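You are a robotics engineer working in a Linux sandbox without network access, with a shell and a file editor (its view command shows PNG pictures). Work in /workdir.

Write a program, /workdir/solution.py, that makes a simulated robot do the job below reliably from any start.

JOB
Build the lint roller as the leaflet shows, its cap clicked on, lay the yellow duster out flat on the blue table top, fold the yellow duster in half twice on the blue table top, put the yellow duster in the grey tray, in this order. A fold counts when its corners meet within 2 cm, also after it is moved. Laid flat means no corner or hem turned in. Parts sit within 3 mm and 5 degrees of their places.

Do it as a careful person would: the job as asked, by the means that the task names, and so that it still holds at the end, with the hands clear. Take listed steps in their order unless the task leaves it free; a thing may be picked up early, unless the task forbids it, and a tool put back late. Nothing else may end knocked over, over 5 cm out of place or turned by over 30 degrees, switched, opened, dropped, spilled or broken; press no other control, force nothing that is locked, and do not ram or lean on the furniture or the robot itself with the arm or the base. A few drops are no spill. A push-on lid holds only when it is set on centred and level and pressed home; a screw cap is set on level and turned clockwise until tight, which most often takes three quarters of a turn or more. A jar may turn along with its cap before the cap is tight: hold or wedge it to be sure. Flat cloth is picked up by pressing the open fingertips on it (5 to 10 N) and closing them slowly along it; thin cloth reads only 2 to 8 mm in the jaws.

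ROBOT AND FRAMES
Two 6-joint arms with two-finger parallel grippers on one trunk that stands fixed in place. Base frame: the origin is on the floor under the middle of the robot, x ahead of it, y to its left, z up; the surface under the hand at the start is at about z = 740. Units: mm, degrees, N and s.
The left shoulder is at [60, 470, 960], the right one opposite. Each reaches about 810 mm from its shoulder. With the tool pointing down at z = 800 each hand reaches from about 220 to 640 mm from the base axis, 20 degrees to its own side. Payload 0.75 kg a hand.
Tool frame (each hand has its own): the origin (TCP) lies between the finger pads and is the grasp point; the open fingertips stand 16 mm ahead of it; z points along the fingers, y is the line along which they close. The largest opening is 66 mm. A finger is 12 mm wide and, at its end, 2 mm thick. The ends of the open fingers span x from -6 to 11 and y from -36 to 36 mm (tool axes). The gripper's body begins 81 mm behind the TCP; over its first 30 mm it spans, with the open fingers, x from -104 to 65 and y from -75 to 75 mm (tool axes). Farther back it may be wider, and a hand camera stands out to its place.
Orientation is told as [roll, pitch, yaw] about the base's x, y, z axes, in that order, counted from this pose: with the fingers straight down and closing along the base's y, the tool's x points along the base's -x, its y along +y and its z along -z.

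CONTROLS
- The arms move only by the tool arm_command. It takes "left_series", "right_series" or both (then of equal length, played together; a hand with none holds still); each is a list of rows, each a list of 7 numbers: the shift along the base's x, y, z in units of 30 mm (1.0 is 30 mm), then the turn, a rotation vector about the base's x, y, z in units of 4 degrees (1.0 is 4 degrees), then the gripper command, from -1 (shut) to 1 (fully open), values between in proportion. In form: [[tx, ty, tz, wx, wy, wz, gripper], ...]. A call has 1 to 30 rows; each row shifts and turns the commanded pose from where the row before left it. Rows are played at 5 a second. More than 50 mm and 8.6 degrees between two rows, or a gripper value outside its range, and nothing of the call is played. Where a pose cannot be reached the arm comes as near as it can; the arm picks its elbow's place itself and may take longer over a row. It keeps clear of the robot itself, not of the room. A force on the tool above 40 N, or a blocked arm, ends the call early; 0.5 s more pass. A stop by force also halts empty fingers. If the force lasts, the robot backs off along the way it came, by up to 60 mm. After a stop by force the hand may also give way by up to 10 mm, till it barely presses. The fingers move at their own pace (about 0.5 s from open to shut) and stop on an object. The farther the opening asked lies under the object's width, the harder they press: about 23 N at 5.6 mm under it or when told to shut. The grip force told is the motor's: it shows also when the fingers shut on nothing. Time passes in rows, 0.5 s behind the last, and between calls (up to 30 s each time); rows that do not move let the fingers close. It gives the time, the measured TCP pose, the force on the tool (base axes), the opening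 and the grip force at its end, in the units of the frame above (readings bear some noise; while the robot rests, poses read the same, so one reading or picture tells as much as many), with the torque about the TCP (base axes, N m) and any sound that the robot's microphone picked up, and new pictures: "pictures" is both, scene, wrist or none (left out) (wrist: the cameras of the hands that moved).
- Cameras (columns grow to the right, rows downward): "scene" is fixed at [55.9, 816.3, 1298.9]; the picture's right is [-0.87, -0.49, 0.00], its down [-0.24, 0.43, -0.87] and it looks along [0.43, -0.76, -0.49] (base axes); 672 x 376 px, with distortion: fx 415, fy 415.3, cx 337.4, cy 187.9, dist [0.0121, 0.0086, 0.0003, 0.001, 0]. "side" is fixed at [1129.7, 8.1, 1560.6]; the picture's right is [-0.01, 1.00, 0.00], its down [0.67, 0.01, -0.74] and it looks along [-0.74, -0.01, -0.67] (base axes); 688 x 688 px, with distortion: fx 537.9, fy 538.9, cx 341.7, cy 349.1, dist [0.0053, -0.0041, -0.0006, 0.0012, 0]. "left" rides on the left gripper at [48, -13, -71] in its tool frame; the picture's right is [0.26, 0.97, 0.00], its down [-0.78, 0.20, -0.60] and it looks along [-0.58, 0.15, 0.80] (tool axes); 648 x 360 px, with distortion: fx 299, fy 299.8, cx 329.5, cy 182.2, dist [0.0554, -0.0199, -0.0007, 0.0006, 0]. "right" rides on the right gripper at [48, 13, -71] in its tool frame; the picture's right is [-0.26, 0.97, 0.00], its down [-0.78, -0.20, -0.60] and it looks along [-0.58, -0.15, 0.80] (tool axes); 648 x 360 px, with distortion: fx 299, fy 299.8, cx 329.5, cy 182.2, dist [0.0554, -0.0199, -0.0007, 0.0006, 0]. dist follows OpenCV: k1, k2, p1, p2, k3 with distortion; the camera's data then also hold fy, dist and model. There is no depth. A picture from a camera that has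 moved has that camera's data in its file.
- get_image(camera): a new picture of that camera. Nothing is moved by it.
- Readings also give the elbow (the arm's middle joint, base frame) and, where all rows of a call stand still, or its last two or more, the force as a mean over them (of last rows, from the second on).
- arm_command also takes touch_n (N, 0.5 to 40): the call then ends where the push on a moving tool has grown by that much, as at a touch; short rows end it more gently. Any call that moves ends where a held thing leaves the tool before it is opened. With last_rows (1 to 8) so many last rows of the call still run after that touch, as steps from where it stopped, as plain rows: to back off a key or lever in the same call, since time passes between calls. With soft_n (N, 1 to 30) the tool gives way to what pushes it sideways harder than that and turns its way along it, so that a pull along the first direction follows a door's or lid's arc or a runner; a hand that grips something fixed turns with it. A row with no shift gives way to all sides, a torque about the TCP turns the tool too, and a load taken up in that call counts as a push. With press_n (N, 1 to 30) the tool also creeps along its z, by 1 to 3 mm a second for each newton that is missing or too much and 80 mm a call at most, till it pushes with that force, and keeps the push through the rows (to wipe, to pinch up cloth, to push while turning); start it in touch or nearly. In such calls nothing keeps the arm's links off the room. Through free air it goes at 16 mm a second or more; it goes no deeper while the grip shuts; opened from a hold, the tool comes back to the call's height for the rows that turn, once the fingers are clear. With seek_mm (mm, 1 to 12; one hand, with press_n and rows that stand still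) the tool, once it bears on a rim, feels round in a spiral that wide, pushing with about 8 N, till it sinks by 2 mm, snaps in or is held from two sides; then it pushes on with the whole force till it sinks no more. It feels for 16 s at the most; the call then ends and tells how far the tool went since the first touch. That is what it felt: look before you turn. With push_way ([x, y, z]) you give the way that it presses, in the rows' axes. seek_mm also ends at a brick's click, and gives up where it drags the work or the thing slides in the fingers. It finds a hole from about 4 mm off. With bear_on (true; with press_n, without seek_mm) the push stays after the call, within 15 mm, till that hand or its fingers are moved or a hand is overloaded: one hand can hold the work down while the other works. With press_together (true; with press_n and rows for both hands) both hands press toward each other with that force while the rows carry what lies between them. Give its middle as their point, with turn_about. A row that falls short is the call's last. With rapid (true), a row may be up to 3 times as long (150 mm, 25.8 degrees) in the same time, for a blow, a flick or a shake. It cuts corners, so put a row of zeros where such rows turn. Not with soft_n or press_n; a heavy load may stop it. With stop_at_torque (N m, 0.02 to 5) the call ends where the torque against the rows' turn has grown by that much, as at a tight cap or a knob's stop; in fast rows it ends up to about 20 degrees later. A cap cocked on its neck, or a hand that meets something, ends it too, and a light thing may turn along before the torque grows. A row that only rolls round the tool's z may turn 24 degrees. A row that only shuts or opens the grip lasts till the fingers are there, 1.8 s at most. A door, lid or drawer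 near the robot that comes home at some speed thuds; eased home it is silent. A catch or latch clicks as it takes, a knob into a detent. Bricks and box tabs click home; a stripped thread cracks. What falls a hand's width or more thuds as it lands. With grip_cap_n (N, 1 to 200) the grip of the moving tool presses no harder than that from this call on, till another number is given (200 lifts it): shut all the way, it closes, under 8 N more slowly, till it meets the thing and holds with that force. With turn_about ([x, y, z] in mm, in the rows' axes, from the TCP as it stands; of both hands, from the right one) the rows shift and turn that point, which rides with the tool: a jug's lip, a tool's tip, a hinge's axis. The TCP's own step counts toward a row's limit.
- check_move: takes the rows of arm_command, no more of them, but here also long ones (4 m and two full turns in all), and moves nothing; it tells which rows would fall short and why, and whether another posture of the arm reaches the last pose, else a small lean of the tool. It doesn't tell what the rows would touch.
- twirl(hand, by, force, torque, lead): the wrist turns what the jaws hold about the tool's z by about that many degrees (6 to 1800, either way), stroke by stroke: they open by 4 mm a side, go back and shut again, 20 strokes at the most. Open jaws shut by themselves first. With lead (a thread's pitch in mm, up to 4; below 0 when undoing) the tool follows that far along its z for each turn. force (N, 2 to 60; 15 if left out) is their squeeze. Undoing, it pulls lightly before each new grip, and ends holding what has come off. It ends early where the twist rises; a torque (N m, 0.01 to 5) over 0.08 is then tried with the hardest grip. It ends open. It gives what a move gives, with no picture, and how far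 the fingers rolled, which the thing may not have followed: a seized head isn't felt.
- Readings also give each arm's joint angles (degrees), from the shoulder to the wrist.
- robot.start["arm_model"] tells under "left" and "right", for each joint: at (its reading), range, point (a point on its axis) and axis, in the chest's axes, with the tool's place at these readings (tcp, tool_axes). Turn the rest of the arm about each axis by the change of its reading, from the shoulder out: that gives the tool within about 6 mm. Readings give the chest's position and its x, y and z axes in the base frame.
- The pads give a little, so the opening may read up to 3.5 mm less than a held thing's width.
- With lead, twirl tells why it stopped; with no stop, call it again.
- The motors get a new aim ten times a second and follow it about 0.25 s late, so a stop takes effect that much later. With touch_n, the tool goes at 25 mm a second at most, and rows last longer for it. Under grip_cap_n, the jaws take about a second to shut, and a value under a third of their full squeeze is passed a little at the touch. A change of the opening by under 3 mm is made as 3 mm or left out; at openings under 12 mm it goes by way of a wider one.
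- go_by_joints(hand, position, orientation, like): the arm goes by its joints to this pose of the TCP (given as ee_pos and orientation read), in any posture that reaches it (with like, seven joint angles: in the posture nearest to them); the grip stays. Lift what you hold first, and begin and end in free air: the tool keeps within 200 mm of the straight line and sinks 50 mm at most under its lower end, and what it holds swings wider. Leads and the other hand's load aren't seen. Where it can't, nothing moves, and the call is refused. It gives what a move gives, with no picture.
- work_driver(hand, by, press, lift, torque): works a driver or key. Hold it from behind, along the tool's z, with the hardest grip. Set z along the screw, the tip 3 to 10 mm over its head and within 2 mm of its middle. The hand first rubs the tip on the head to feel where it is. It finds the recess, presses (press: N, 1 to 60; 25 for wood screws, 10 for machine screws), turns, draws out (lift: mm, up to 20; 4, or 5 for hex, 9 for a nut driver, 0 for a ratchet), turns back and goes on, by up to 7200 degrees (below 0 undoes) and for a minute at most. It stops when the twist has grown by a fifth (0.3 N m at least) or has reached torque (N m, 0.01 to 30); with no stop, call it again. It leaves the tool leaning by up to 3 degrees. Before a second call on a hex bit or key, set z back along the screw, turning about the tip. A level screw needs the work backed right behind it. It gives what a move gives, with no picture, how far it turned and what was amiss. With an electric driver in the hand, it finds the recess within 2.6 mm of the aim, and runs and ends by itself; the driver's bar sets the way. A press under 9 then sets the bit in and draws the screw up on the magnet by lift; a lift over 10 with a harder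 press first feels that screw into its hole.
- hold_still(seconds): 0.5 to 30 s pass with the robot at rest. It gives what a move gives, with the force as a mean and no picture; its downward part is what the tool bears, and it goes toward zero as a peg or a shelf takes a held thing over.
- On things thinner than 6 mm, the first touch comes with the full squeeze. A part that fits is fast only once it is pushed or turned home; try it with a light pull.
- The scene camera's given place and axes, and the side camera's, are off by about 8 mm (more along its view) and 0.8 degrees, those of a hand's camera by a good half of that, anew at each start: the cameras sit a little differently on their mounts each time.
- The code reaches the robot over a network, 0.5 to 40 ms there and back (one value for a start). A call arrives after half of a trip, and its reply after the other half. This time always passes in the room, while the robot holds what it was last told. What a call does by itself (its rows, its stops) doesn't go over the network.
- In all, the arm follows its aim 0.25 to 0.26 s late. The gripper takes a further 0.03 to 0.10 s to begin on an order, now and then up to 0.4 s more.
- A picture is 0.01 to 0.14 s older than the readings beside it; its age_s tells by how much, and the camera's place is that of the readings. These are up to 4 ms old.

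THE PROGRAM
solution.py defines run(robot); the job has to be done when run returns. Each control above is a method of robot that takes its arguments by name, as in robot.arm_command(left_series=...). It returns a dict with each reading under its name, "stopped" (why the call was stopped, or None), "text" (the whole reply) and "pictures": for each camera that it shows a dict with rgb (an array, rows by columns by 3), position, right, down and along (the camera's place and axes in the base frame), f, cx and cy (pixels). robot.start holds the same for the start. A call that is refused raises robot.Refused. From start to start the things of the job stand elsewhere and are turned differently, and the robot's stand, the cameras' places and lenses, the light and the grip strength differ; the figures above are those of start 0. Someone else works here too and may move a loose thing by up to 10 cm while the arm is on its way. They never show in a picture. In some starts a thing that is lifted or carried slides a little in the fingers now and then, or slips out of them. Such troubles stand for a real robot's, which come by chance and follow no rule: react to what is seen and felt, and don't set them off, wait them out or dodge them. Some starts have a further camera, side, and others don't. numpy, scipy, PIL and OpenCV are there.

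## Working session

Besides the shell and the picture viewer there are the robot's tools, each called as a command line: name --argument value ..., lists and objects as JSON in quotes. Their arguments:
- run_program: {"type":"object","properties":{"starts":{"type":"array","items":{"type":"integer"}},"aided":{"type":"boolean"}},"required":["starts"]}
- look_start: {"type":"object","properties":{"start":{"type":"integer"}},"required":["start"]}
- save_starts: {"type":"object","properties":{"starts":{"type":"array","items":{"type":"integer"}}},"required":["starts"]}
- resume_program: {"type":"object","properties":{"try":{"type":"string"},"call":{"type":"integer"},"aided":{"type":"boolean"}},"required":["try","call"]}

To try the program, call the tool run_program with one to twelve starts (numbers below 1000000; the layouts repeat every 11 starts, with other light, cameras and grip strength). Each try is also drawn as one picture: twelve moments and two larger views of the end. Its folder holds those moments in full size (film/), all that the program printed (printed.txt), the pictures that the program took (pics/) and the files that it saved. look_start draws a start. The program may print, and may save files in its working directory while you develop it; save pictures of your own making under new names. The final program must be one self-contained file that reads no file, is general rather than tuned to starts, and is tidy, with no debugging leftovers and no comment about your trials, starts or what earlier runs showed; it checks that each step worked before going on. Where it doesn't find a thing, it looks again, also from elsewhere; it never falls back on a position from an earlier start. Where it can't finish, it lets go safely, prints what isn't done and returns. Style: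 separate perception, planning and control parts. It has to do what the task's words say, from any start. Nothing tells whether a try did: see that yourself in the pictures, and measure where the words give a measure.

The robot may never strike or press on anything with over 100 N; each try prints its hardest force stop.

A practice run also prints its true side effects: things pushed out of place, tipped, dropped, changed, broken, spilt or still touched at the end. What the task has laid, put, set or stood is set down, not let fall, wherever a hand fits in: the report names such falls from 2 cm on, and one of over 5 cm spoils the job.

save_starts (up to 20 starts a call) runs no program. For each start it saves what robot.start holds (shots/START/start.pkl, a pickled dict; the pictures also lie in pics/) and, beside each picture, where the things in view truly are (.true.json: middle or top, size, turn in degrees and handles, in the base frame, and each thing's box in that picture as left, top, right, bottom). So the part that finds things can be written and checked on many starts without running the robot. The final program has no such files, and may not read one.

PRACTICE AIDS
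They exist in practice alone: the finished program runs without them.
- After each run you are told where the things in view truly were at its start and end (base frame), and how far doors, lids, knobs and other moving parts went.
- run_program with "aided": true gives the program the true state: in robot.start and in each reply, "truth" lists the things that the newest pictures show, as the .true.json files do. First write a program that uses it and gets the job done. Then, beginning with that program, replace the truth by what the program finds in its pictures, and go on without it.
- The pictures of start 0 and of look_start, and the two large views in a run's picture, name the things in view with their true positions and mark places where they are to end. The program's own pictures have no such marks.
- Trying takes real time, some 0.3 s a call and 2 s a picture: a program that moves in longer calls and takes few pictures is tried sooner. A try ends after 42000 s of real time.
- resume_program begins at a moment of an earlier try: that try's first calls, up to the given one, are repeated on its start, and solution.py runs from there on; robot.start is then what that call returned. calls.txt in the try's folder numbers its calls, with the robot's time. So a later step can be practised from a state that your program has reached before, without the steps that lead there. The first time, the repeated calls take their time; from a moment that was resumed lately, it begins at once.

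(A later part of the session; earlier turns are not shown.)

```bash
cd /workdir; wc -l src/*; grep -n "def plan_smoothing" -A45 src/*.py; grep -n "def suits" -A25 src/*.py; grep -n "def room" -A30 src/c_scene.py; cat dev/x_all.py; cat mk.sh
```

```text
   244 src/a_geometry.py
   388 src/b_vision.py
   110 src/c_scene.py
   185 src/d_cloth.py
   564 src/e_planning.py
   126 src/f_control.py
    77 src/g_survey.py
   327 src/h_roller.py
   505 src/i_duster.py
   272 src/j_folding.py
  2798 total
src/e_planning.py:546:def plan_smoothing(scene, arms, corner, outward):
src/e_planning.py-547-    """How to stroke out a corner of the duster: how far to draw it nearer first, the hand, its axes and its way; or None."""
src/e_planning.py-548-    scene = copy(scene)
src/e_planning.py-549-    scene.arms = {}
src/e_planning.py-550-    for by, turn, hand, lean in product(range(0, 201, 40), (0, 15, -15, 30, -30), HANDS, (0, 8, 16, 22)):
src/e_planning.py-551-        arm, way = arms[hand], toward(heading(outward) + turn)
src/e_planning.py-552-        axes = tool_axes(closing_along(way, arm.outward(corner)), lean)
src/e_planning.py-553-        places = [corner - (by + 8) * outward - back * way for back in (STROKE, STROKE / 3)]
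src/e_planning.py-554-        if all(suits(scene, arm, tips_at(at_height(place, TABLE_Z), axes), 20) for place in places):
src/e_planning.py-555-            return by, hand, axes, way
src/e_planning.py-556-    return None
src/e_planning.py-557-
src/e_planning.py-558-
src/e_planning.py-559-def squaring(tray, top):
src/e_planning.py-560-    """The stops on which a hand slides the folded duster until the tray's walls have pushed back the layers that jut out."""
src/e_planning.py-561-    ways = np.array([max(np.vstack([tray.R.T[:2, :2], -tray.R.T[:2, :2]]), key=way.dot) for way in top.ways])
src/e_planning.py-562-    goal = tray.p[:2] - np.where(top.juts > 10, TRAY_WALLS - 1, CLOTH_SIZE / 4) @ ways
src/e_planning.py-563-    return [Pose(at_height(corner + 65 * sum(sides), TRAY_FLOOR + 5), tool_axes(heading(sum(sides)), 0))
src/e_planning.py-564-            for corner, sides in ((top.corner, top.ways), (goal, ways))]
src/e_planning.py:261:def suits(scene, arm, pose, room=6):
src/e_planning.py-262-    """Whether the hand can come down to a pose on the table with its fingers open for a pinch."""
src/e_planning.py-263-    skip = ["tray"] if scene.in_tray([pose.to_world(TIPS)], 50) else []
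src/e_planning.py-264-    poses = pose, pose.shifted(40 * UP)
src/e_planning.py-265-    return (all(arm.at_ease(pose) and arm.leeway(pose) > 3 for pose in poses)
src/e_planning.py-266-            and all(scene.room(arm, pose, hand_points(arm, PINCH_OPENING), skip) > room for pose in poses))
src/e_planning.py-267-
src/e_planning.py-268-
src/e_planning.py-269-def plan_stance(scene, arm, place, azimuth, leans=LEANS):
src/e_planning.py-270-    """The tool's pose with the first of the leans at which both fingertips can stand at a place, or None."""
src/e_planning.py-271-    poses = (tips_at(at_height(place, TABLE_Z), tool_axes(azimuth, lean)) for lean in leans)
src/e_planning.py-272-    return next((pose for pose in poses if suits(scene, arm, pose)), None)
src/e_planning.py-273-
src/e_planning.py-274-
src/e_planning.py-275-def lean_of(pose):
src/e_planning.py-276-    return np.degrees(np.arccos(np.clip(-pose.R[2, 2], -1, 1)))
src/e_planning.py-277-
src/e_planning.py-278-
src/e_planning.py-279-def plan_pinch(scene, arm, silhouette, tip, azimuths):
src/e_planning.py-280-    """The tool's pose that pinches the cloth as near to a tip of it as there is room for, or None.
src/e_planning.py-281-
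src/e_planning.py-282-    Both fingertips are to stand on the cloth; where it is narrow, they may stand astride of it.
src/e_planning.py-283-    """
src/e_planning.py-284-    offsets = np.moveaxis(np.mgrid[-70:71:2.0, -70:71:2.0], 0, -1).reshape(-1, 2)
src/e_planning.py-285-    costs = []
src/e_planning.py-286-    for azimuth in azimuths:
def main(rig,spy):
    try:
        for done in do_job(rig): note('DONE',done)
    except Failure: traceback.print_exc(limit=-2,file=sys.stdout)
    clear_hands(rig)
#!/bin/sh
cd /workdir && cat dev/cl.py "$1" > dev/_x.py && python3 build.py dev/_x.py && python3 -c "compile(open('/workdir/solution.py').read(),'s','exec')" && echo built
```

```bash
cd /workdir; cat src/i_duster.py
```

```text
# ======================================================================================
# The job: handling the duster
# ======================================================================================

PRESS = {"press_n": 8, "push_way": [0.0, 0.0, -1.0]}
FIRM_PRESS = {**PRESS, "press_n": 14}
# While they press, the fingertips creep away from the shoulder by about this much for each newton.
CREEP = 0.55
# Once they slide, they creep by this share of that again.
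SLIDING_CREEP = 0.7


def stop(x, y, z, azimuth=0.0, lean=0.0):
    return Pose(np.array([x, y, z], float), tool_axes(azimuth, lean))


def gaze(rig, hand, targets, distance, azimuth):
    """Views of those points of the table that the hand can look at."""
    views = []
    for target in targets:
        pose = plan_gaze(rig.scene, rig.arms[hand], target, distance, azimuth)
        if pose is None: note('no gaze',hand,target) #D
        if pose is not None:
            rig.travel(hand, pose, opening=OPEN)
            views.append(rig.look(hand))
            views[-1].mask(rig.scene.blocks())
    return views


def look_over(rig, hand, targets, azimuth, z=CLOTH_Z):
    """The duster's silhouette, from views of the targets or else of the whole table."""
    if rig.time_left() < 0:
        raise Failure("the time is up")
    views = gaze(rig, hand, targets, 400, azimuth)
    cloth = Silhouette(views, *CLOTH_AREA, 2.0, z)
    if cloth.area < 3000:
        views += gaze(rig, hand, [(x, -SIDES[hand] * y) for y in (0, 350) for x in (260, 400, 540)], 400, azimuth)
        cloth = Silhouette(views, *CLOTH_AREA, 2.0, z)
    show(cloth,'over') #D
    if cloth.area < 3000:
        raise Setback("the duster isn't in sight")
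    return cloth


def holds_cloth(rig, hand):
    return rig.openings[hand] == SHUT and rig.width(hand) > 0.5


def check_hold(rig, hands=HANDS):
    if not all(holds_cloth(rig, hand) for hand in hands):
        note('LOST',[rig.width(h) for h in hands]) #D
        raise Setback("the duster has slipped out of the fingers")


def line_between(rig):
    return line_through({hand: rig.tips(hand) for hand in HANDS})


def creep(rig, hand, press):
    """How far a press on the table drives a hand's fingertips away from its shoulder."""
    return at_height(CREEP * press["press_n"] * toward(rig.arms[hand].outward(rig.tips(hand))), 0)


def touch_down(rig, poses, rise=8):
    """Bring the fingertips from just above down on the cloth; from the given rise on, they feel their way."""
    poses = {hand: pose.shifted(rise * UP - creep(rig, hand, PRESS) / 2) for hand, pose in poses.items()}
    for more in (16, 4):
        rig.move_all({hand: pose.shifted(more * UP) for hand, pose in poses.items()}, 8, rest=0)
    for hand, pose in poses.items():
        rig.settle(hand, pose, 1.5, 3)
    rig.grip(poses, None, 8 + rise // 4, grip_cap_n=200, **PRESS)


def rolled(pose, by):
    """A pose turned about the level line that runs between its fingertips."""
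    return tips_at(pose.to_world(TIPS), rot(by * unit(np.cross(pose.R[:, 1], UP))) @ pose.R)


def level(rig, hand):
    """Press firmly, and roll the hand until both its fingertips bear."""
    rig.play({hand: [rig.pose(hand).shifted(creep(rig, hand, PRESS) - creep(rig, hand, FIRM_PRESS))]}, 4, **FIRM_PRESS)
    roll = 0.0
    log=[] #D
    for _ in range(8):
        torque = rig.torque(hand) @ unit(np.cross(rig.pose(hand).R[:, 1], UP))
        log.append(f'{np.degrees(np.arcsin(rig.pose(hand).R[2,1])):.1f}:{torque*100:.0f}') #D
        if abs(torque) < (0.16 if abs(roll) != 0.2 else 0.25):
            break
        roll = np.sign(torque) * (max(abs(roll) / 2, 0.2) if roll * torque < 0 else abs(roll) or 0.8)
        rig.play({hand: [rolled(rig.pose(hand), roll)]}, 2, **FIRM_PRESS)
    note('level',hand,' '.join(log)) #D


def gather(rig, paths, press=PRESS):
    """Close the pressing fingertips along the cloth while the hands follow their paths, and take the press off them."""
    paths = {hand: [pose.shifted(-min(k / 6, 1) * SLIDING_CREEP * creep(rig, hand, press)) for k, pose in enumerate(path, 1)]
             for hand, path in paths.items()}
    stopped = rig.play(paths, 0, SHUT, gradually=True, **press)
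    rig.grip(paths, SHUT, 4 if stopped else 2)
    note('  gathered',[rig.width(h) for h in paths],[rig.tips(h) for h in paths]) #D
    unload(rig, paths, press)


def unload(rig, hands, press):
    """Raise pressing fingertips just off the table, without letting them slide as the arms relax."""
    places = {hand: rig.tips(hand) for hand in hands}
    for _ in range(4):
        rig.move_all({hand: rig.pose(hand).shifted(at_height(places[hand] - rig.tips(hand), 6) + creep(rig, hand, press) / 4)
                      for hand in hands}, rest=0)


def pinch(rig, hand, pose):
    """Pinch up a pleat of cloth. Returns whether the fingers hold it."""
    rig.travel(hand, pose.shifted(45 * UP), opening=PINCH_OPENING)
    touch_down(rig, {hand: pose})
    a=rig.pose(hand); f=rig.force(hand)[2] #D
    gather(rig, {hand: [rig.pose(hand)] * 12})
    note('pinch',hand,pose.to_world(TIPS)[:2],'az',round(wrap(heading(pose.R[:,1])-90)),'lean',round(lean_of(pose)),a.p-pose.p,'F',f,'w',rig.width(hand)) #D
    return holds_cloth(rig, hand)


def take_tip(rig, hand, tip, way, azimuths=None, reach=60):
    """Look closely for a tip of the duster that points a given way, within some reach of a place, and pinch it."""
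    arm = rig.arms[hand]
    outward = arm.outward(tip)
    for attempt in range(3):
        targets = [tip - 20 * way + ahead * toward(outward) for ahead in (-35, 35)]
        near = Silhouette(gaze(rig, hand, targets, 240, outward), tip - 120, tip + 120, 1.0)
        rim = near.rim[near.sure & (norm(near.rim - tip) < reach)]
        if not len(rim):
            show(near,'nothing') #D
            break
        tip = rim[(rim @ way).argmax()]
        pose = plan_pinch(rig.scene, arm, near, tip - 10 * attempt * way,
                          outward + np.arange(-110, 111, 10) if azimuths is None else azimuths)
        show(near,'near',[tip]+([] if pose is None else [pose.to_world(TIPS+[0,y,0])[:2] for y in (-23,23)])) #D
        if pose is None:
            break
        if pinch(rig, hand, pose):
            return
    note('take_tip failed',hand) #D
    raise Setback("a tip of the duster can't be pinched")


def see_corner(rig, hand, guess, ways, **options):
    """Where a hand's camera shows a corner of the duster whose sides run two given ways."""
    corner = find_corner(rig.look(hand, **options), guess, ways)
    note('  corner',hand,guess,corner) #D
    if corner is None:
        raise Setback("a corner of the duster doesn't show")
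    return corner


def stance_at(rig, hand, edge, inward, layers, azimuth, lean=0):
    pose = plan_edge_grip(rig.scene, rig.arms[hand], edge, inward, layers, azimuth, lean)
    if pose is None:
        raise Setback("there is no room to take the duster's edge")
    return pose


def draw_ahead(rig, line, inward):
    """Slide an edge away from the robot's base until the hands can take it. Returns by how much."""
    shift = too_near_by(line) * inward
    if norm(shift) > 8:
        poses = {hand: stance_at(rig, hand, line.end(hand) + DRAW_DEPTH * inward, inward, 1, line.azimuth(hand), line.lean(hand))
                 for hand in HANDS}
        for hand in HANDS:
            rig.travel(hand, backed_off(poses[hand], 42), opening=PINCH_OPENING)
        touch_down(rig, poses)
        rig.move_all({hand: rig.pose(hand).shifted(at_height(shift + 10 * inward, 0)) for hand in HANDS}, 4, **PRESS)
        rig.move_all({hand: backed_off(rig.pose(hand), 50) for hand in HANDS}, 10)
        park(rig, ["left"])
        duster(rig,tag='drawn ahead') #D
    return shift


def take_corner(rig, hand, corner, line, inward, layers):
    """Take a corner of the edge that runs along a line, with a flap between the fingers.

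    Returns the flap's length, or None if that doesn't show, and the corner's distance to the side.
    Only an upright finger gets under all the layers.
    """
    ways = inward, -SIDES[hand] * toward(line.angle)

    def plan():
        return stance_at(rig, hand, corner + MARGINS[layers][hand] * ways[1], inward, layers, line.azimuth(hand))

    # The right hand comes first, and then leans away for both.
    axes = tool_axes(line.azimuth(hand), sum(map(line.lean, HANDS)) * (hand == "right"))
    # A thin grip has missed the lower layer.
    for least in (1.17 * layers, 1.17 * layers, 0.5):
        rig.travel(hand, backed_off(plan(), 42), opening=EDGE_OPENINGS[layers])
        corner = see_corner(rig, hand, corner, ways)
        touch_down(rig, {hand: plan()}, 10)
        level(rig, hand)
        corner = see_corner(rig, hand, corner, ways, **FIRM_PRESS)
        margin = (rig.tips(hand)[:2] - corner) @ ways[1]
        o0=(np.array(ways) @ (rig.tips(hand)[:2] + EDGE_OPENINGS[layers] / 2 * inward - corner)).round(1); t0=rig.tips(hand) #D
        gather(rig, {hand: scooping(rig.pose(hand), inward, layers)}, FIRM_PRESS)
        t1=rig.tips(hand) #D
        rig.lead({hand: [Pose(at_height(rig.tips(hand)[:2] - 4 * inward, TABLE_Z + 7), axes)]}, 4)
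        if rig.width(hand) > least:
            break
        duster(rig,tag=f'=THIN {hand} {rig.width(hand)} {rig.tips(hand)}'); rig.look(hand) #D
        sweep_off(rig, [hand], -inward, 26, 30)
    check_hold(rig, [hand])
    red = find_line(rig.look(hand), rig.tips(hand)[:2], inward, np.arange(18, 54, 0.5), CLOTH_Z + 2 * layers)
    tips=rig.tips(hand)[:2]; c=duster(rig,tag=f'shut {rig.tips(hand)}'); note('  =FLAP',hand,o0,'seen',red and round(LINE_SPACING-red),LAST[0],'w',rig.width(hand),'h',round(rig.tips(hand)[2]-740),'moved',(np.array(ways)@(t1-t0)[:2]).round(),'rel',[np.r_[np.array(ways)@(p[:2]-tips),p[2]-rig.tips(hand)[2]].round().tolist() for p in c if norm(p[:2]-tips)<70]) #D
    return None if red is None else LINE_SPACING - red, margin


def take_edge(rig, ends, layers):
    """Take the duster's near edge at both its ends. Returns the line that the hands hold, their flaps and their margins."""
    edge = line_through(ends)
    inward = toward(edge.angle - 90)
    shift = draw_ahead(rig, grip_line(ends, MARGINS[layers]), inward)
    line = grip_line(ends, MARGINS[layers]).shifted(shift)
    flaps, margins = {}, {}
    flaps["right"], margins["right"] = take_corner(rig, "right", ends["right"] + shift, line, inward, layers)
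    # Raising a flap draws the edge's other end along.
    drawn = rig.tips("right")[:2] - line.end("right") - FLAPS[layers] * inward - 8 * toward(line.angle)
    flaps["left"], margins["left"] = take_corner(rig, "left", ends["left"] + shift + drawn, line, inward, layers)
    span = CLOTH_SIZE / layers - sum(margins.values()) - 4 * layers
    return Line(line_between(rig).centre, edge.angle, span), flaps, margins


def sweep_off(rig, hands, way, opening, length, floor=TABLE_Z):
    """Let go of the standing flaps, and sweep them down over a length along a way."""
    starts = {hand: Pose(at_height(rig.tips(hand), floor + SWEEP_HEIGHT), rig.pose(hand).R) for hand in hands}
    rig.move_all({hand: rig.pose(hand).shifted(at_height(opening / 2 * way, 0)) for hand in hands}, 3,
                 rest=0, opening=opening, gradually=True)
    for ahead in opening / 2 + np.arange(10, length + 1, 10):
        rig.lead({hand: [starts[hand].shifted(at_height(ahead * way, 0))] for hand in hands}, 4, rest=0)
    rig.move_all({hand: rig.pose(hand).shifted(50 * UP) for hand in hands}, 10, rest=0)


def release(rig, hands, opening=PINCH_OPENING):
    """Open the fingers slowly and draw them off the cloth."""
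    rig.grip(hands, opening, 1 + int(opening / 6.5), gradually=True)
    rig.move_all({hand: backed_off(rig.pose(hand), 80) for hand in hands}, 12)


def bring_to_height(rig, hands, height):
    rig.lead({hand: [Pose(at_height(rig.tips(hand), TABLE_Z + height), rig.pose(hand).R)] for hand in hands}, 15)


def iron(rig, ends, way):
    """Stroke the cloth flat along a way up to given stops: one fingertip of each hand holds it while the other slides on."""
    poses = {hand: tips_at(end.p - at_height(STROKE * way, 0), heeled(way, 3) @ end.R) for hand, end in ends.items()}
    rig.move_all({hand: pose.shifted(45 * UP) for hand, pose in poses.items()}, rest=3, opening=SHUT)
    touch_down(rig, poses)
    rig.move_all({hand: rig.pose(hand).shifted(at_height(STROKE / 2 * way, 0)) for hand in ends}, 2,
                 rest=0, opening=STROKE, gradually=True, **PRESS)
    # The hand rocks forward, which presses the hem down.
    rig.move_all({hand: tips_at(rig.tips(hand), heeled(way, -6) @ rig.pose(hand).R) for hand in ends}, rest=3, **PRESS)
    note(f'  ironed {[(rig.tips(h)+at_height(31*way,0),e.p) for h,e in ends.items()]}') #D
    for h in ends: rig.robot.get_image(camera=h) #D
    unload(rig, ends, PRESS)
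    bring_to_height(rig, ends, 60)
    gaps(rig,'=IRON') #D


def slide(rig, stops):
    """Press on the duster with both fingertips of the right hand, and lead them through some stops."""
    pose = within_reach(rig.arms["right"], *stops[0])
    rig.travel("right", backed_off(pose, 50), opening=OPEN)
    touch_down(rig, {"right": pose}, 14)
    for rest_of_way in (stops[1:], stops[-1:]):
        rig.lead({"right": rest_of_way}, 5, rest=0, **PRESS)
    rig.robot.get_image(camera='right'); note('  corner slid',rig.tips('right'),stops[-1].p); gaps(rig,'slid') #D
    unload(rig, ["right"], PRESS)
    bring_to_height(rig, ["right"], 60)


def smooth_corner(rig, corner, outward):
    """Stroke out a turned-in corner of the open duster. One that is out of reach is drawn nearer meanwhile."""
    plan = plan_smoothing(rig.scene, rig.arms, corner, outward)
    note('=SMOOTH',corner,plan and (plan[0],plan[1],round(heading(plan[3])))) #D
    if plan is None:
        return
    by, hand, axes, way = plan
    stops = [stop(*corner - depth * outward, TABLE_Z, rig.arms["right"].outward(corner), lean)
             for depth, lean in ((170, 20), (170 + by, 10))]
    if by:
        slide(rig, stops)
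    park(rig, [other for other in HANDS if other != hand])
    end = Pose(at_height(corner - (by + 8) * outward, TABLE_Z + 2), axes)
    rig.travel(hand, tips_at(end.p + at_height(-STROKE * way, 50), axes), opening=SHUT)
    iron(rig, {hand: end}, way)
    park(rig, ["left"])
    if by:
        slide(rig, stops[::-1])


def clear_hands(rig):
    """Set down what the hands still hold of the duster, and take them out of the way."""
    holding_hands = [hand for hand in HANDS if holds_cloth(rig, hand)]
    if holding_hands:
        bring_to_height(rig, holding_hands, 45)
        release(rig, holding_hands)
    park(rig, sorted(HANDS, key=lambda hand: -rig.tips(hand)[2]))


def tauten(rig, most):
    """Move the hands apart until the cloth pulls at them. Returns the span at which it is just straight."""
    pulls = []
    while line_between(rig).span < most:
        along = at_height(toward(line_between(rig).angle), 0)
        rig.play({hand: [rig.pose(hand).shifted(4 * side * along)] for hand, side in SIDES.items()}, 0)
        check_hold(rig)
        pulls.append((rig.force("right") - rig.force("left")) @ along / 2)
        if len(pulls) > 2 and pulls[-1] > min(pulls[1:]) + 3 or len(pulls) > 60:
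            break
    note('  pulls',round(line_between(rig).span),np.array(pulls[-12:])) #D
    return line_between(rig).span - 6


# ======================================================================================
# The job: spreading the duster
# ======================================================================================

class Spreading:
    """Brings the duster from a heap to lie flat.

    The tail of a cloth that was hung up and then drawn out along the table is one of its corners,
    and the hem across from one that is held straight hangs free. So each grip leads to a better one.
    """

    # The hands' azimuths under each grip. The second one untwists the corner that the left hand holds.
    BY_TIPS = {"left": -25, "right": 25}
    BY_CORNERS = {"left": -135, "right": 25}
    BY_HEM = {"left": -90, "right": 90}

    def __init__(self, rig):
        self.rig = rig
        self.ground = plan_ground(rig.scene)
        self.near, self.middle = max(self.ground.near, EASY_NEAR) - 14, self.ground.middle
        self.azimuths = self.BY_TIPS

    def both(self, *places, tilt=0):
        """Lead both hands through places: how far from the near side, at which height, how far apart."""
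        def stop_for(hand, x, z, span):
            across, rise = span * toward(tilt)
            return stop(self.near + x, self.middle + SIDES[hand] * across / 2, TABLE_Z + z + (0.35 - SIDES[hand] / 2) * rise,
                        self.azimuths[hand], leans_apart(span)[0] if self.azimuths == self.BY_HEM else 0)

        places = np.vstack([places[:1]] + [np.linspace(a, b, 4)[1:] for a, b in zip(places, places[1:])])
        stops = {hand: [stop_for(hand, *place) for place in places] for hand in HANDS}
        stops["left"] = [given_room(self.rig.scene, self.rig.arms["left"], place, np.array([0, -1, 0]))
                         for place in stops["left"]]
        self.rig.lead(stops)
        check_hold(self.rig)

    def hang_up(self):
        """Lift the duster clear of the table and straighten it between the hands. Returns their span."""
        span = np.clip(line_between(self.rig).span - 15, 210, 290 if self.azimuths == self.BY_HEM else 230)
        bring_to_height(self.rig, HANDS, 140)
        self.both((150, 280, span), (150, 390, span))
        span=tauten(self.rig, 375); duster(self.rig,tag=f'taut {span:.0f}'); return span #D
        return tauten(self.rig, 375)

    def look(self, *aheads):
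        return look_over(self.rig, "right", [(self.near + ahead, self.middle - 20) for ahead in aheads], 15)

    def take_heap(self):
        """Take the duster by the right hand at the first of its tips that can be pinched."""
        for turn in (0, 60, -60, 130, -130):
            heap = self.look(70, 210, 350)
            way = toward(self.rig.arms["right"].outward(heap.centre()) + 180 + turn)
            tip, reach = heap.tip(way), 60
            if heap.area > CLOTH_SIZE ** 2 / 3.5:
                # Hung up by a corner, an open duster would roll up into a rope.
                tip, reach = max(heap.rim[np.abs(norm(heap.rim - tip) - 115) < 5], key=way.dot), 15
            try:
                return take_tip(self.rig, "right", tip, way, reach=reach)
            except Setback:
                continue
        raise Setback("the duster can't be picked up")

    def draw_out(self):
        """Draw the duster out to the right by the right hand, and give its tail to the left hand."""
        rig, x, y = self.rig, self.near + 110, max(self.middle, -90)
        # A thick pleat holds several layers, and less of the duster hangs from it.
        for length in (270, 160, 60) if rig.width("right") < 4.8 else (190, 110, 40):
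            bring_to_height(rig, ["right"], 210)
            rig.lead({"right": [stop(x, y, 1130, 50), stop(x, y + 90, 1240, 55)]}, 35, rest=4)
            duster(rig,tag='hang') #D
            rig.lead({"right": [stop(x, y + 150, 1205, 55), stop(x, y + 60, 1060, 50), stop(x, y - 0.4 * length, 920, 45),
                                stop(x, y - length, 830, 45)]})
            duster(rig,tag=f'drawn {length}') #D
            check_hold(rig, ["right"])
            strip = look_over(rig, "left", [(x, y + 160), (x, y + 20)], -80)
            hold = rig.tips("right")[:2]
            tail = strip.rim[(norm(strip.rim - hold) * (strip.rim[:, 1] > hold[1])).argmax()]
            try:
                return take_tip(rig, "left", tail, unit(tail - hold))
            except Setback:
                park(rig, ["left"])
        raise Setback("the duster's tail can't be pinched")

    def take_tail(self, span):
        """Draw the duster out toward the robot and give its tail to the right hand."""
        slack = np.clip(span - 60, 220, 280)
        self.both((350, 375, span), (320, 290, span), (195, 135, span), (90, 60, slack), (34, 18, slack))
        duster(self.rig,tag='toward') #D
        release(self.rig, ["right"])
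        take_tip(self.rig, "right", self.look(170, 310).tip(toward(-10)), toward(-10))
        self.azimuths = self.BY_CORNERS

    def lay_free_hem(self, span):
        """Lay the lower part of the duster out on the near side, and let go of it."""
        if self.azimuths == self.BY_CORNERS:
            # Tilted, the duster lets its turned-in sides fall open.
            self.both((150, 390, span - 8), tilt=32)
            self.rig.grip(HANDS, None, 3)
            self.both((150, 390, span))
        self.both((-5, 355, span), (10, 335, span), (110, 295, span), (190, 262, span), (290, 165, span),
                  (280, 100, 250), (260, 22, 250))
        duster(self.rig,tag='away') #D
        release(self.rig, HANDS)
        park(self.rig, ["left"])

    def near_tips(self, cloth):
        tips = {hand: cloth.tip(toward(180 - 45 * side)) for hand, side in SIDES.items()}
        note('area',round(cloth.area/350**2,2),' hem',*tips.values(),round(line_through(tips).span)) #D
        if not 270 < line_through(tips).span < 385 or cloth.area < CLOTH_SIZE ** 2 / 3:
            raise Setback("the duster's hem doesn't lie open")
        return tips

    def take_hem(self, tips):
        """Pinch the duster's two near corners."""
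        line = line_through(tips)
        for hand in HANDS[::-1]:
            take_tip(self.rig, hand, tips[hand], toward(line.angle + 90 - 45 * SIDES[hand]), np.array([line.inward(hand)]))
        self.azimuths = self.BY_HEM

    def lay_flat(self, tips):
        """Take the near hem by its very edge, lift the duster, and lay it out toward the robot."""
        rig = self.rig
        span = take_edge(rig, tips, 1)[0].span
        self.azimuths = self.BY_HEM
        bring_to_height(rig, HANDS, 140)
        nearer = max(EASY_NEAR - self.ground.near, 0)
        self.both((150, 280, span), (150, 400, span), *[(ahead - nearer, height, span) for ahead, height in (
            (375, 368), (385, 336), (377, 315), (335, 275), (215, 135), (120, 58), (65, 25))])
        # Near the robot's base, the hands lean away from it.
        rig.lead({hand: [Pose(np.array([self.ground.near + FLAPS[1], self.middle + side * span / 2, TABLE_Z + SWEEP_HEIGHT]),
                              rot([0, 0.65 * nearer, 0]) @ tool_axes(-90 * side, 0))] for hand, side in SIDES.items()}, 10)
        duster(rig,tag='laid') #D
        sweep_off(rig, HANDS, toward(180), 26, 30)
        rig.move_all({hand: rig.pose(hand).shifted([50, 0, 30]) for hand in HANDS}, rest=0)
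        park(rig, ["left"])

    def is_flat(self, cloth):
        corners = cloth.corners()
        cuts, stray = rim_faults(cloth, corners)
        duster(self.rig,tag=f'FLAT? sides {sides_of(corners)} cut {cuts} stray {stray:.1f} area {cloth.area/350**2:.3f}') #D
        return np.abs(sides_of(corners) - CLOTH_SIZE - 3).max() < 13 and cuts.max() < 12 and stray < 9

    def smooth(self):
        """Stroke out those corners of the laid duster that are turned in or curled. Returns its silhouette."""
        cloth = self.look(40, 175, 310)
        for _ in range(2):
            corners = cloth.corners()
            (cuts, stray), sides = rim_faults(cloth, corners), sides_of(corners)
            # A side that lacks more than a curl's width ends at a hem that is tucked under, and no stroke mends that.
            lacks = CLOTH_SIZE - np.minimum(sides, np.roll(sides, 1))
            faulty = (cuts > 10) | (lacks > 8) & (lacks < 19) & (corners[:, 0] > cloth.centre()[0])
            if self.is_flat(cloth) or not faulty.any() or lacks.max() > 55 or cuts.max() > 45:
                break
            for corner in corners[faulty]:
                smooth_corner(self.rig, corner, unit(corner - corners.mean(0)))
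            cloth = self.look(40, 175, 310)
            if lacks.max() > 25:
                break
        return cloth

    def run(self):
        """Returns the middle of the flat duster. What the hands hold of it already, they keep."""
        if all(holds_cloth(self.rig, hand) for hand in HANDS):
            self.azimuths = self.BY_HEM
        else:
            if not holds_cloth(self.rig, "right"):
                self.take_heap()
            self.draw_out()
            self.take_tail(self.hang_up())
        patience = 4
        while patience > 0:
            span, patience = self.hang_up(), patience - 1
            if span > 355:
                self.take_tail(span)
                continue
            self.lay_free_hem(span)
            tips = self.near_tips(self.look(80, 210))
            if abs(line_through(tips).span - CLOTH_SIZE) < 13:
                patience += 0.7
                self.lay_flat(tips)
                cloth = self.smooth()
                if self.is_flat(cloth):
                    return cloth.centre()
                tips = self.near_tips(cloth)
            self.take_hem(tips)
        raise Setback("the duster doesn't come to lie flat")
```

```bash
cd /workdir; cat src/j_folding.py
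```

```text
# ======================================================================================
# The job: folding the duster and putting it away
# ======================================================================================

# The way on which a carried edge comes down: how far short of its place, and how high.
LANDING = [(-105, 124), (-69, 104), (-33, 64), (-15, 36), (0, SWEEP_HEIGHT)]
# The outer one of the carried layers is to end this far short of the far edge, since the inner one ends ahead of it.
LAGS = {1: 0, 2: 2}
# How far within the outline the hem of one of two or of four layers may lie.
STRAYS = {2: 14, 4: 19}
# How far the other layers may seem to jut out from under the top layer's corner.
MOST_JUT = 18
# With less time than this left, a fold that is not quite even is kept rather than begun anew.
TIME_FOR_DUSTER = 4500


def look_at_rectangle(rig, centre, size, z=CLOTH_Z):
    """The silhouette of the duster, which has to lie near a place as a rectangle of a given length and width."""
    aheads = (-130, 0, 130) if size[0] > 200 else (-70, 70)
    cloth = look_over(rig, "right", [centre + [ahead, 0] for ahead in aheads], 15, z)
    errors = np.sort(sides_of(cloth.corners()))[::-1] - np.repeat(size, 2)
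    gaps(rig,f'RECT {size} sides {sides_of(cloth.corners())}') #D
    if errors.max() > 25 or errors.min() < -18:
        raise Setback(f"the duster doesn't lie as a rectangle of {size[0]:.0f} by {size[1]:.0f} mm")
    return cloth


def layers_meet(rig, cloth, way, layers):
    """Whether all layers meet at that corner of the folded duster which lies farthest along a way."""
    top, (corner, ways) = find_top_layer(cloth, way), corner_of(cloth.corners(), way)
    faults = [0]
    for view in gaze(rig, "right", [corner + 28 * sum(ways) + [-22, 7]], 230, 15):
        seen = find_corner(view, corner, ways, cloth.z)
        faults.append(unevenness(view, corner if seen is None else seen, ways, STRAYS[layers], cloth.z))
    note('=CHECK',layers,round(1000*max(faults)),'juts',top.juts,'whole',round(top.whole,2),top.corner); gaps(rig,'check') #D
    return top.whole > 0.87 and norm(top.juts) < MOST_JUT and max(faults) < 0.025


def peel(rig, top, floor):
    """Pinch the hem of the folded duster's top layer alone: the outer fingertip skims in above the others, lower each time."""
    inward, along = top.ways
    hem, azimuth = top.corner + 115 * along, closing_along(inward, 40)
    # Drawn back a little, the hem is clear of the tray's wall.
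    slide(rig, [stop(*hem + depth * inward, floor + 4, azimuth) for depth in (85, 120)])
    for angle in (13, 9, 5, 1):
        pose = tips_at(at_height(hem + 37 * inward, floor + 12), heeled(-inward, angle) @ tool_axes(azimuth, 0))
        if pinch(rig, "right", pose):
            note('=PEEL',angle,rig.width('right')); rig.look('right') #D
            return


def check_layers(rig, cloth, ways, layers, floor=TABLE_Z):
    """Look closely at the corners that lie along some ways; unless the layers meet there, begin to unfold the duster."""
    if not all(layers_meet(rig, cloth, way, layers) for way in ways) and rig.time_left() > TIME_FOR_DUSTER:
        peel(rig, find_top_layer(cloth, ways[0]), floor)
        raise Unfolding(f"the corners of the duster's {layers} layers don't meet")


def see_far_edge(rig, ends):
    """Where the cameras show the ends of the edge that lies ahead of the hands, given roughly; or None."""
    way, across = toward(line_through(ends).angle - 90), toward(line_through(ends).angle)
    seen = {hand: find_corner(rig.look(hand), ends[hand], (-way, -side * across)) for hand, side in SIDES.items()}
    note('  far corner',*ends.values(),'->',*seen.values()) #D
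    shifts = [seen[hand] - ends[hand] for hand in HANDS if seen[hand] is not None]
    return {hand: ends[hand] + shifts[0] if seen[hand] is None else seen[hand] for hand in HANDS} if shifts else None


def land(rig, ends, flaps, margins, span):
    """Bring the carried edge down toward the far edge, whose ends are roughly known. Returns them as seen."""
    seen = None
    for step in LANDING + LANDING[-1:]:
        if rig.tips("left")[2] > TABLE_Z + 85:
            seen = see_far_edge(rig, seen or ends) or seen
        elif seen is None:
            raise Setback("the duster's far edge doesn't show")
        goal = landing_line(seen or ends, flaps, margins, span)
        rig.lead(goal.stops(toward(goal.angle - 90), [step]), 8, rest=0)
    duster(rig,tag=f'landed {rig.tips("left")} {rig.tips("right")} {goal.end("left")} {goal.end("right")}') #D
    check_hold(rig)
    return seen


def lay_on(rig, ends, flaps, margins, span, layers):
    """Land the carried edge until the red line behind the fingers shows that it will meet the far edge. Returns that edge."""
    expected = {hand: LINE_SPACING - flaps[hand] + np.arange(-19, 19.1, 0.5) for hand in HANDS}
    for tolerance in (5, 6.5, 8 * layers ** 2):
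        ends = land(rig, ends, flaps, margins, span)
        way, misses = toward(line_through(ends).angle - 90), []
        for hand in HANDS:
            red = find_line(rig.look(hand), rig.tips(hand)[:2], -way, expected[hand], CLOTH_Z + 4 * layers)
            note('  =RED',hand,red,LAST[0],'flap',round(flaps[hand],1),'miss',None if red is None else round(LINE_SPACING-red-(ends[hand]-rig.tips(hand)[:2])@way,1),'lat') #D
            if red is not None:
                flaps = {**flaps, hand: LINE_SPACING - red + LAGS[layers]}
            misses.append(flaps[hand] - (ends[hand] - rig.tips(hand)[:2]) @ way)
        if np.abs(misses).max() < tolerance:
            return line_through(ends)
        rig.lead(line_between(rig).stops(way, LANDING[::-1]), 10)
    raise (Unfolding if layers == 1 else Setback)("the duster's edges don't meet")


def fold(rig, centre, layers):
    """Carry the near edge of the duster over onto its far edge. Returns the middle of the folded duster."""
    corners = look_at_rectangle(rig, centre, (CLOTH_SIZE, CLOTH_SIZE / layers)).corners()
    line, flaps, margins = take_edge(rig, end_of(corners, -side_along(corners, toward(0))), layers)
    # The duster is first drawn toward the robot, which brings its far edge within easy reach.
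    way = toward(line.angle - 90)
    height, _ = plan_draw_back(rig.scene, rig.arms, line, way)
    back, far = ((x - line.centre[0]) / way[0] for x in (DRAW_BACK, FAR_EDGES[height]))
    rig.lead(line.stops(way, [(0, 45), (-15, 110), (back, height), (far - 205, 122)]), 12)
    check_hold(rig)
    line = line._replace(span=min(line.span, line_between(rig).span + 1))
    ends = {hand: line.end(hand) + (far - 10) * way + side * margins[hand] * toward(line.angle) for hand, side in SIDES.items()}
    checkpoint(rig,f'upright{layers}'); note(line,flaps,margins,ends,height); duster(rig,tag='upright') #D
    flaps = {hand: (flaps[hand] or FLAPS[layers]) + 1.5 + LAGS[layers] for hand in HANDS}
    edge = lay_on(rig, ends, flaps, margins, line.span, layers)
    way = toward(edge.angle - 90)
    sweep_off(rig, HANDS, way, 46, 20)
    gaps(rig,'=SWEPT') #D
    for inset, end in ((22, 8), (11, -8)):
        stops = edge._replace(span=edge.span - 2 * inset).stops(way, [(end, 3)])
        iron(rig, {hand: stops[hand][0] for hand in HANDS}, way)
    park(rig)
    return edge.centre - CLOTH_SIZE / 4 * way


def turn_strip(rig, centre):
    """Slide the once folded duster round on the table until it points away from the robot. Returns its middle."""
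    cloth = look_at_rectangle(rig, centre, (CLOTH_SIZE, CLOTH_SIZE / 2), CLOTH_Z + 2)
    check_layers(rig, cloth, [toward(-45), toward(45)], 2)
    corners = cloth.corners()
    plan = plan_turn(rig.scene, rig.arms, Line(corners.mean(0), heading(side_along(corners, toward(90))), CLOTH_SIZE))
    if plan is None:
        raise Setback("there is no room to turn the duster")
    centre, stops = plan
    note('turn to',centre,round(LAST[0])) #D
    poses = {hand: within_reach(rig.arms[hand], *stops[hand][0]) for hand in HANDS}
    for hand in HANDS:
        rig.travel(hand, backed_off(poses[hand], 42), opening=SHUT)
    touch_down(rig, poses)
    rig.lead({hand: stops[hand][1:] for hand in HANDS}, 6, rest=0, **PRESS)
    duster(rig,tag='turned') #D
    unload(rig, HANDS, PRESS)
    bring_to_height(rig, HANDS, 45)
    park(rig, HANDS[::-1])
    return centre


def look_at_packet(rig, centre, floor=TABLE_Z):
    """The silhouette of the twice folded duster."""
    return look_at_rectangle(rig, centre, (CLOTH_SIZE / 2,) * 2, floor + 7)


def turn_packet(rig, centre, goal, way):
    """Slide the folded duster to a place, and turn it so that its last fold, which faces the robot, faces a given way."""
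    cloth = look_at_packet(rig, centre)
    check_layers(rig, cloth, [toward(45)], 4)
    corners = cloth.corners()
    centre, turn = corners.mean(0), wrap(heading(way) - heading(side_along(corners, toward(180))))
    slide(rig, [stop(*centre + share * (goal - centre), TABLE_Z + 5, 20 + (share - 0.5) * turn) for share in np.linspace(0, 1, 5)])


def take_packet(rig, centre, way):
    """Take the folded duster by its last fold, which faces a given way and holds all its layers."""
    for least in (4.6, 4.2, 3.8, 2.0, 2.0):
        corners = look_at_packet(rig, centre).corners()
        inward = unit(side_along(corners, -way))
        pose = stance_at(rig, "right", corners[np.argsort(corners @ inward)[:2]].mean(0), inward, 4, heading(inward) - 90)
        rig.travel("right", pose.shifted(50 * UP), opening=EDGE_OPENINGS[4])
        touch_down(rig, {"right": pose}, 16)
        level(rig, "right")
        rig.look('right',**FIRM_PRESS) #D
        gather(rig, {"right": scooping(rig.pose("right"), inward, 4)}, FIRM_PRESS)
        rig.look('right'); gaps(rig,f'scooped {rig.width("right")}') #D
        # A thin grip holds only the outer layer, and would draw it off the others.
        if least < rig.width("right") < 20:
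            return
        release(rig, ["right"])
    raise Setback("the folded duster can't be picked up")


def look_in_tray(rig):
    """The silhouette of the twice folded duster, which has to lie within the tray."""
    cloth = look_at_packet(rig, rig.scene.tray.p[:2], TRAY_FLOOR)
    note('INTRAY',(cloth.corners()-rig.scene.tray.p[:2]).round().tolist()) #D
    if not rig.scene.in_tray(cloth.rim, -8):
        raise Setback("the duster doesn't lie within the tray")
    return cloth


def square_up(rig, way):
    """Even out the layers at the corner that lies along a way: stroke it flat, and push what juts out against the walls."""
    top = find_top_layer(look_in_tray(rig), way)
    outward = -unit(sum(top.ways))
    note('=TOP',top.corner-rig.scene.tray.p[:2],'juts',top.juts,'whole',top.whole) #D
    if rig.scene.in_tray([top.corner], 16):
        end = stop(*top.corner - 10 * outward, TRAY_FLOOR + 5, closing_along(outward, 0))
        rig.travel("right", tips_at(end.p + at_height(-STROKE * outward, 50), end.R), opening=SHUT)
        iron(rig, {"right": end}, outward)
    cloth = look_in_tray(rig)
    for most in (10, 14):
        top = find_top_layer(cloth, way)
        note('=TOP',top.corner-rig.scene.tray.p[:2],'juts',top.juts,'whole',top.whole) #D
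        if top.juts.max() > most:
            slide(rig, squaring(rig.scene.tray, top))
            cloth = look_in_tray(rig)
    check_layers(rig, cloth, [way], 4, TRAY_FLOOR)


def put_in_tray(rig, centre):
    """Draw the folded duster in over the tray's wall; the less it is bent on its way, the less its layers shift."""
    locate_tray(rig)
    middle, (ahead, left) = rig.scene.tray.p[:2], rig.scene.tray.R[:2, :2].T
    turn_packet(rig, centre, middle + 275 * left, -left)
    take_packet(rig, middle + 275 * left, -left)
    first, last = rig.tips("right")[:2], middle - (CLOTH_SIZE / 4 - FLAPS[4] + 12) * left
    rig.lead({"right": [stop(*place, TABLE_Z + height, heading(ahead)) for place, height in (
        (first - 12 * left, 25), (first - 40 * left, 49), (last + 110 * left, 46), (last + 60 * left, 37), (last, 20))]}, 10)
    check_hold(rig, ["right"])
    gaps(rig,'in') #D
    release(rig, ["right"])
    square_up(rig, unit(left - ahead))


# ======================================================================================
# The job as a whole
# ======================================================================================

STEPS = ("build the lint roller", "lay the duster out flat", "fold the duster twice", "put the duster in the tray")


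def do_job(rig):
    """Does the job, and yields from time to time how many of its steps stand done."""
    survey(rig)
    checkpoint(rig,'survey') #D
    build_roller(rig)
    for _ in range(60):
        yield 1
        try:
            if not holds_cloth(rig, "right"):
                locate_tray(rig)
            centre = Spreading(rig).run()
            checkpoint(rig,'flat'); note(centre) #D
            yield 2
            centre = fold(rig, centre, 1)
            checkpoint(rig,'fold1'); note(centre) #D
            centre = turn_strip(rig, centre)
            checkpoint(rig,'turned'); note(centre) #D
            centre = fold(rig, centre, 2)
            checkpoint(rig,'fold2'); note(centre) #D
            yield 3
            put_in_tray(rig, centre)
            yield 4
            return
        except Setback as setback:
            print(f"Spreading the duster anew: {setback}.")
            if not isinstance(setback, Unfolding):
                clear_hands(rig)
    raise Failure("the duster keeps going astray")


def run(robot):
    rig, done = Rig(robot), 0
    try:
        for done in do_job(rig):
            continue
    except (Failure, Setback, robot.Refused) as reason:
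        print(f"Giving up: {reason}. Not done: {'; '.join(STEPS[done:])}.")
    if rig.held[BUILDER] is not None:
        let_go(rig)
    clear_hands(rig)
```

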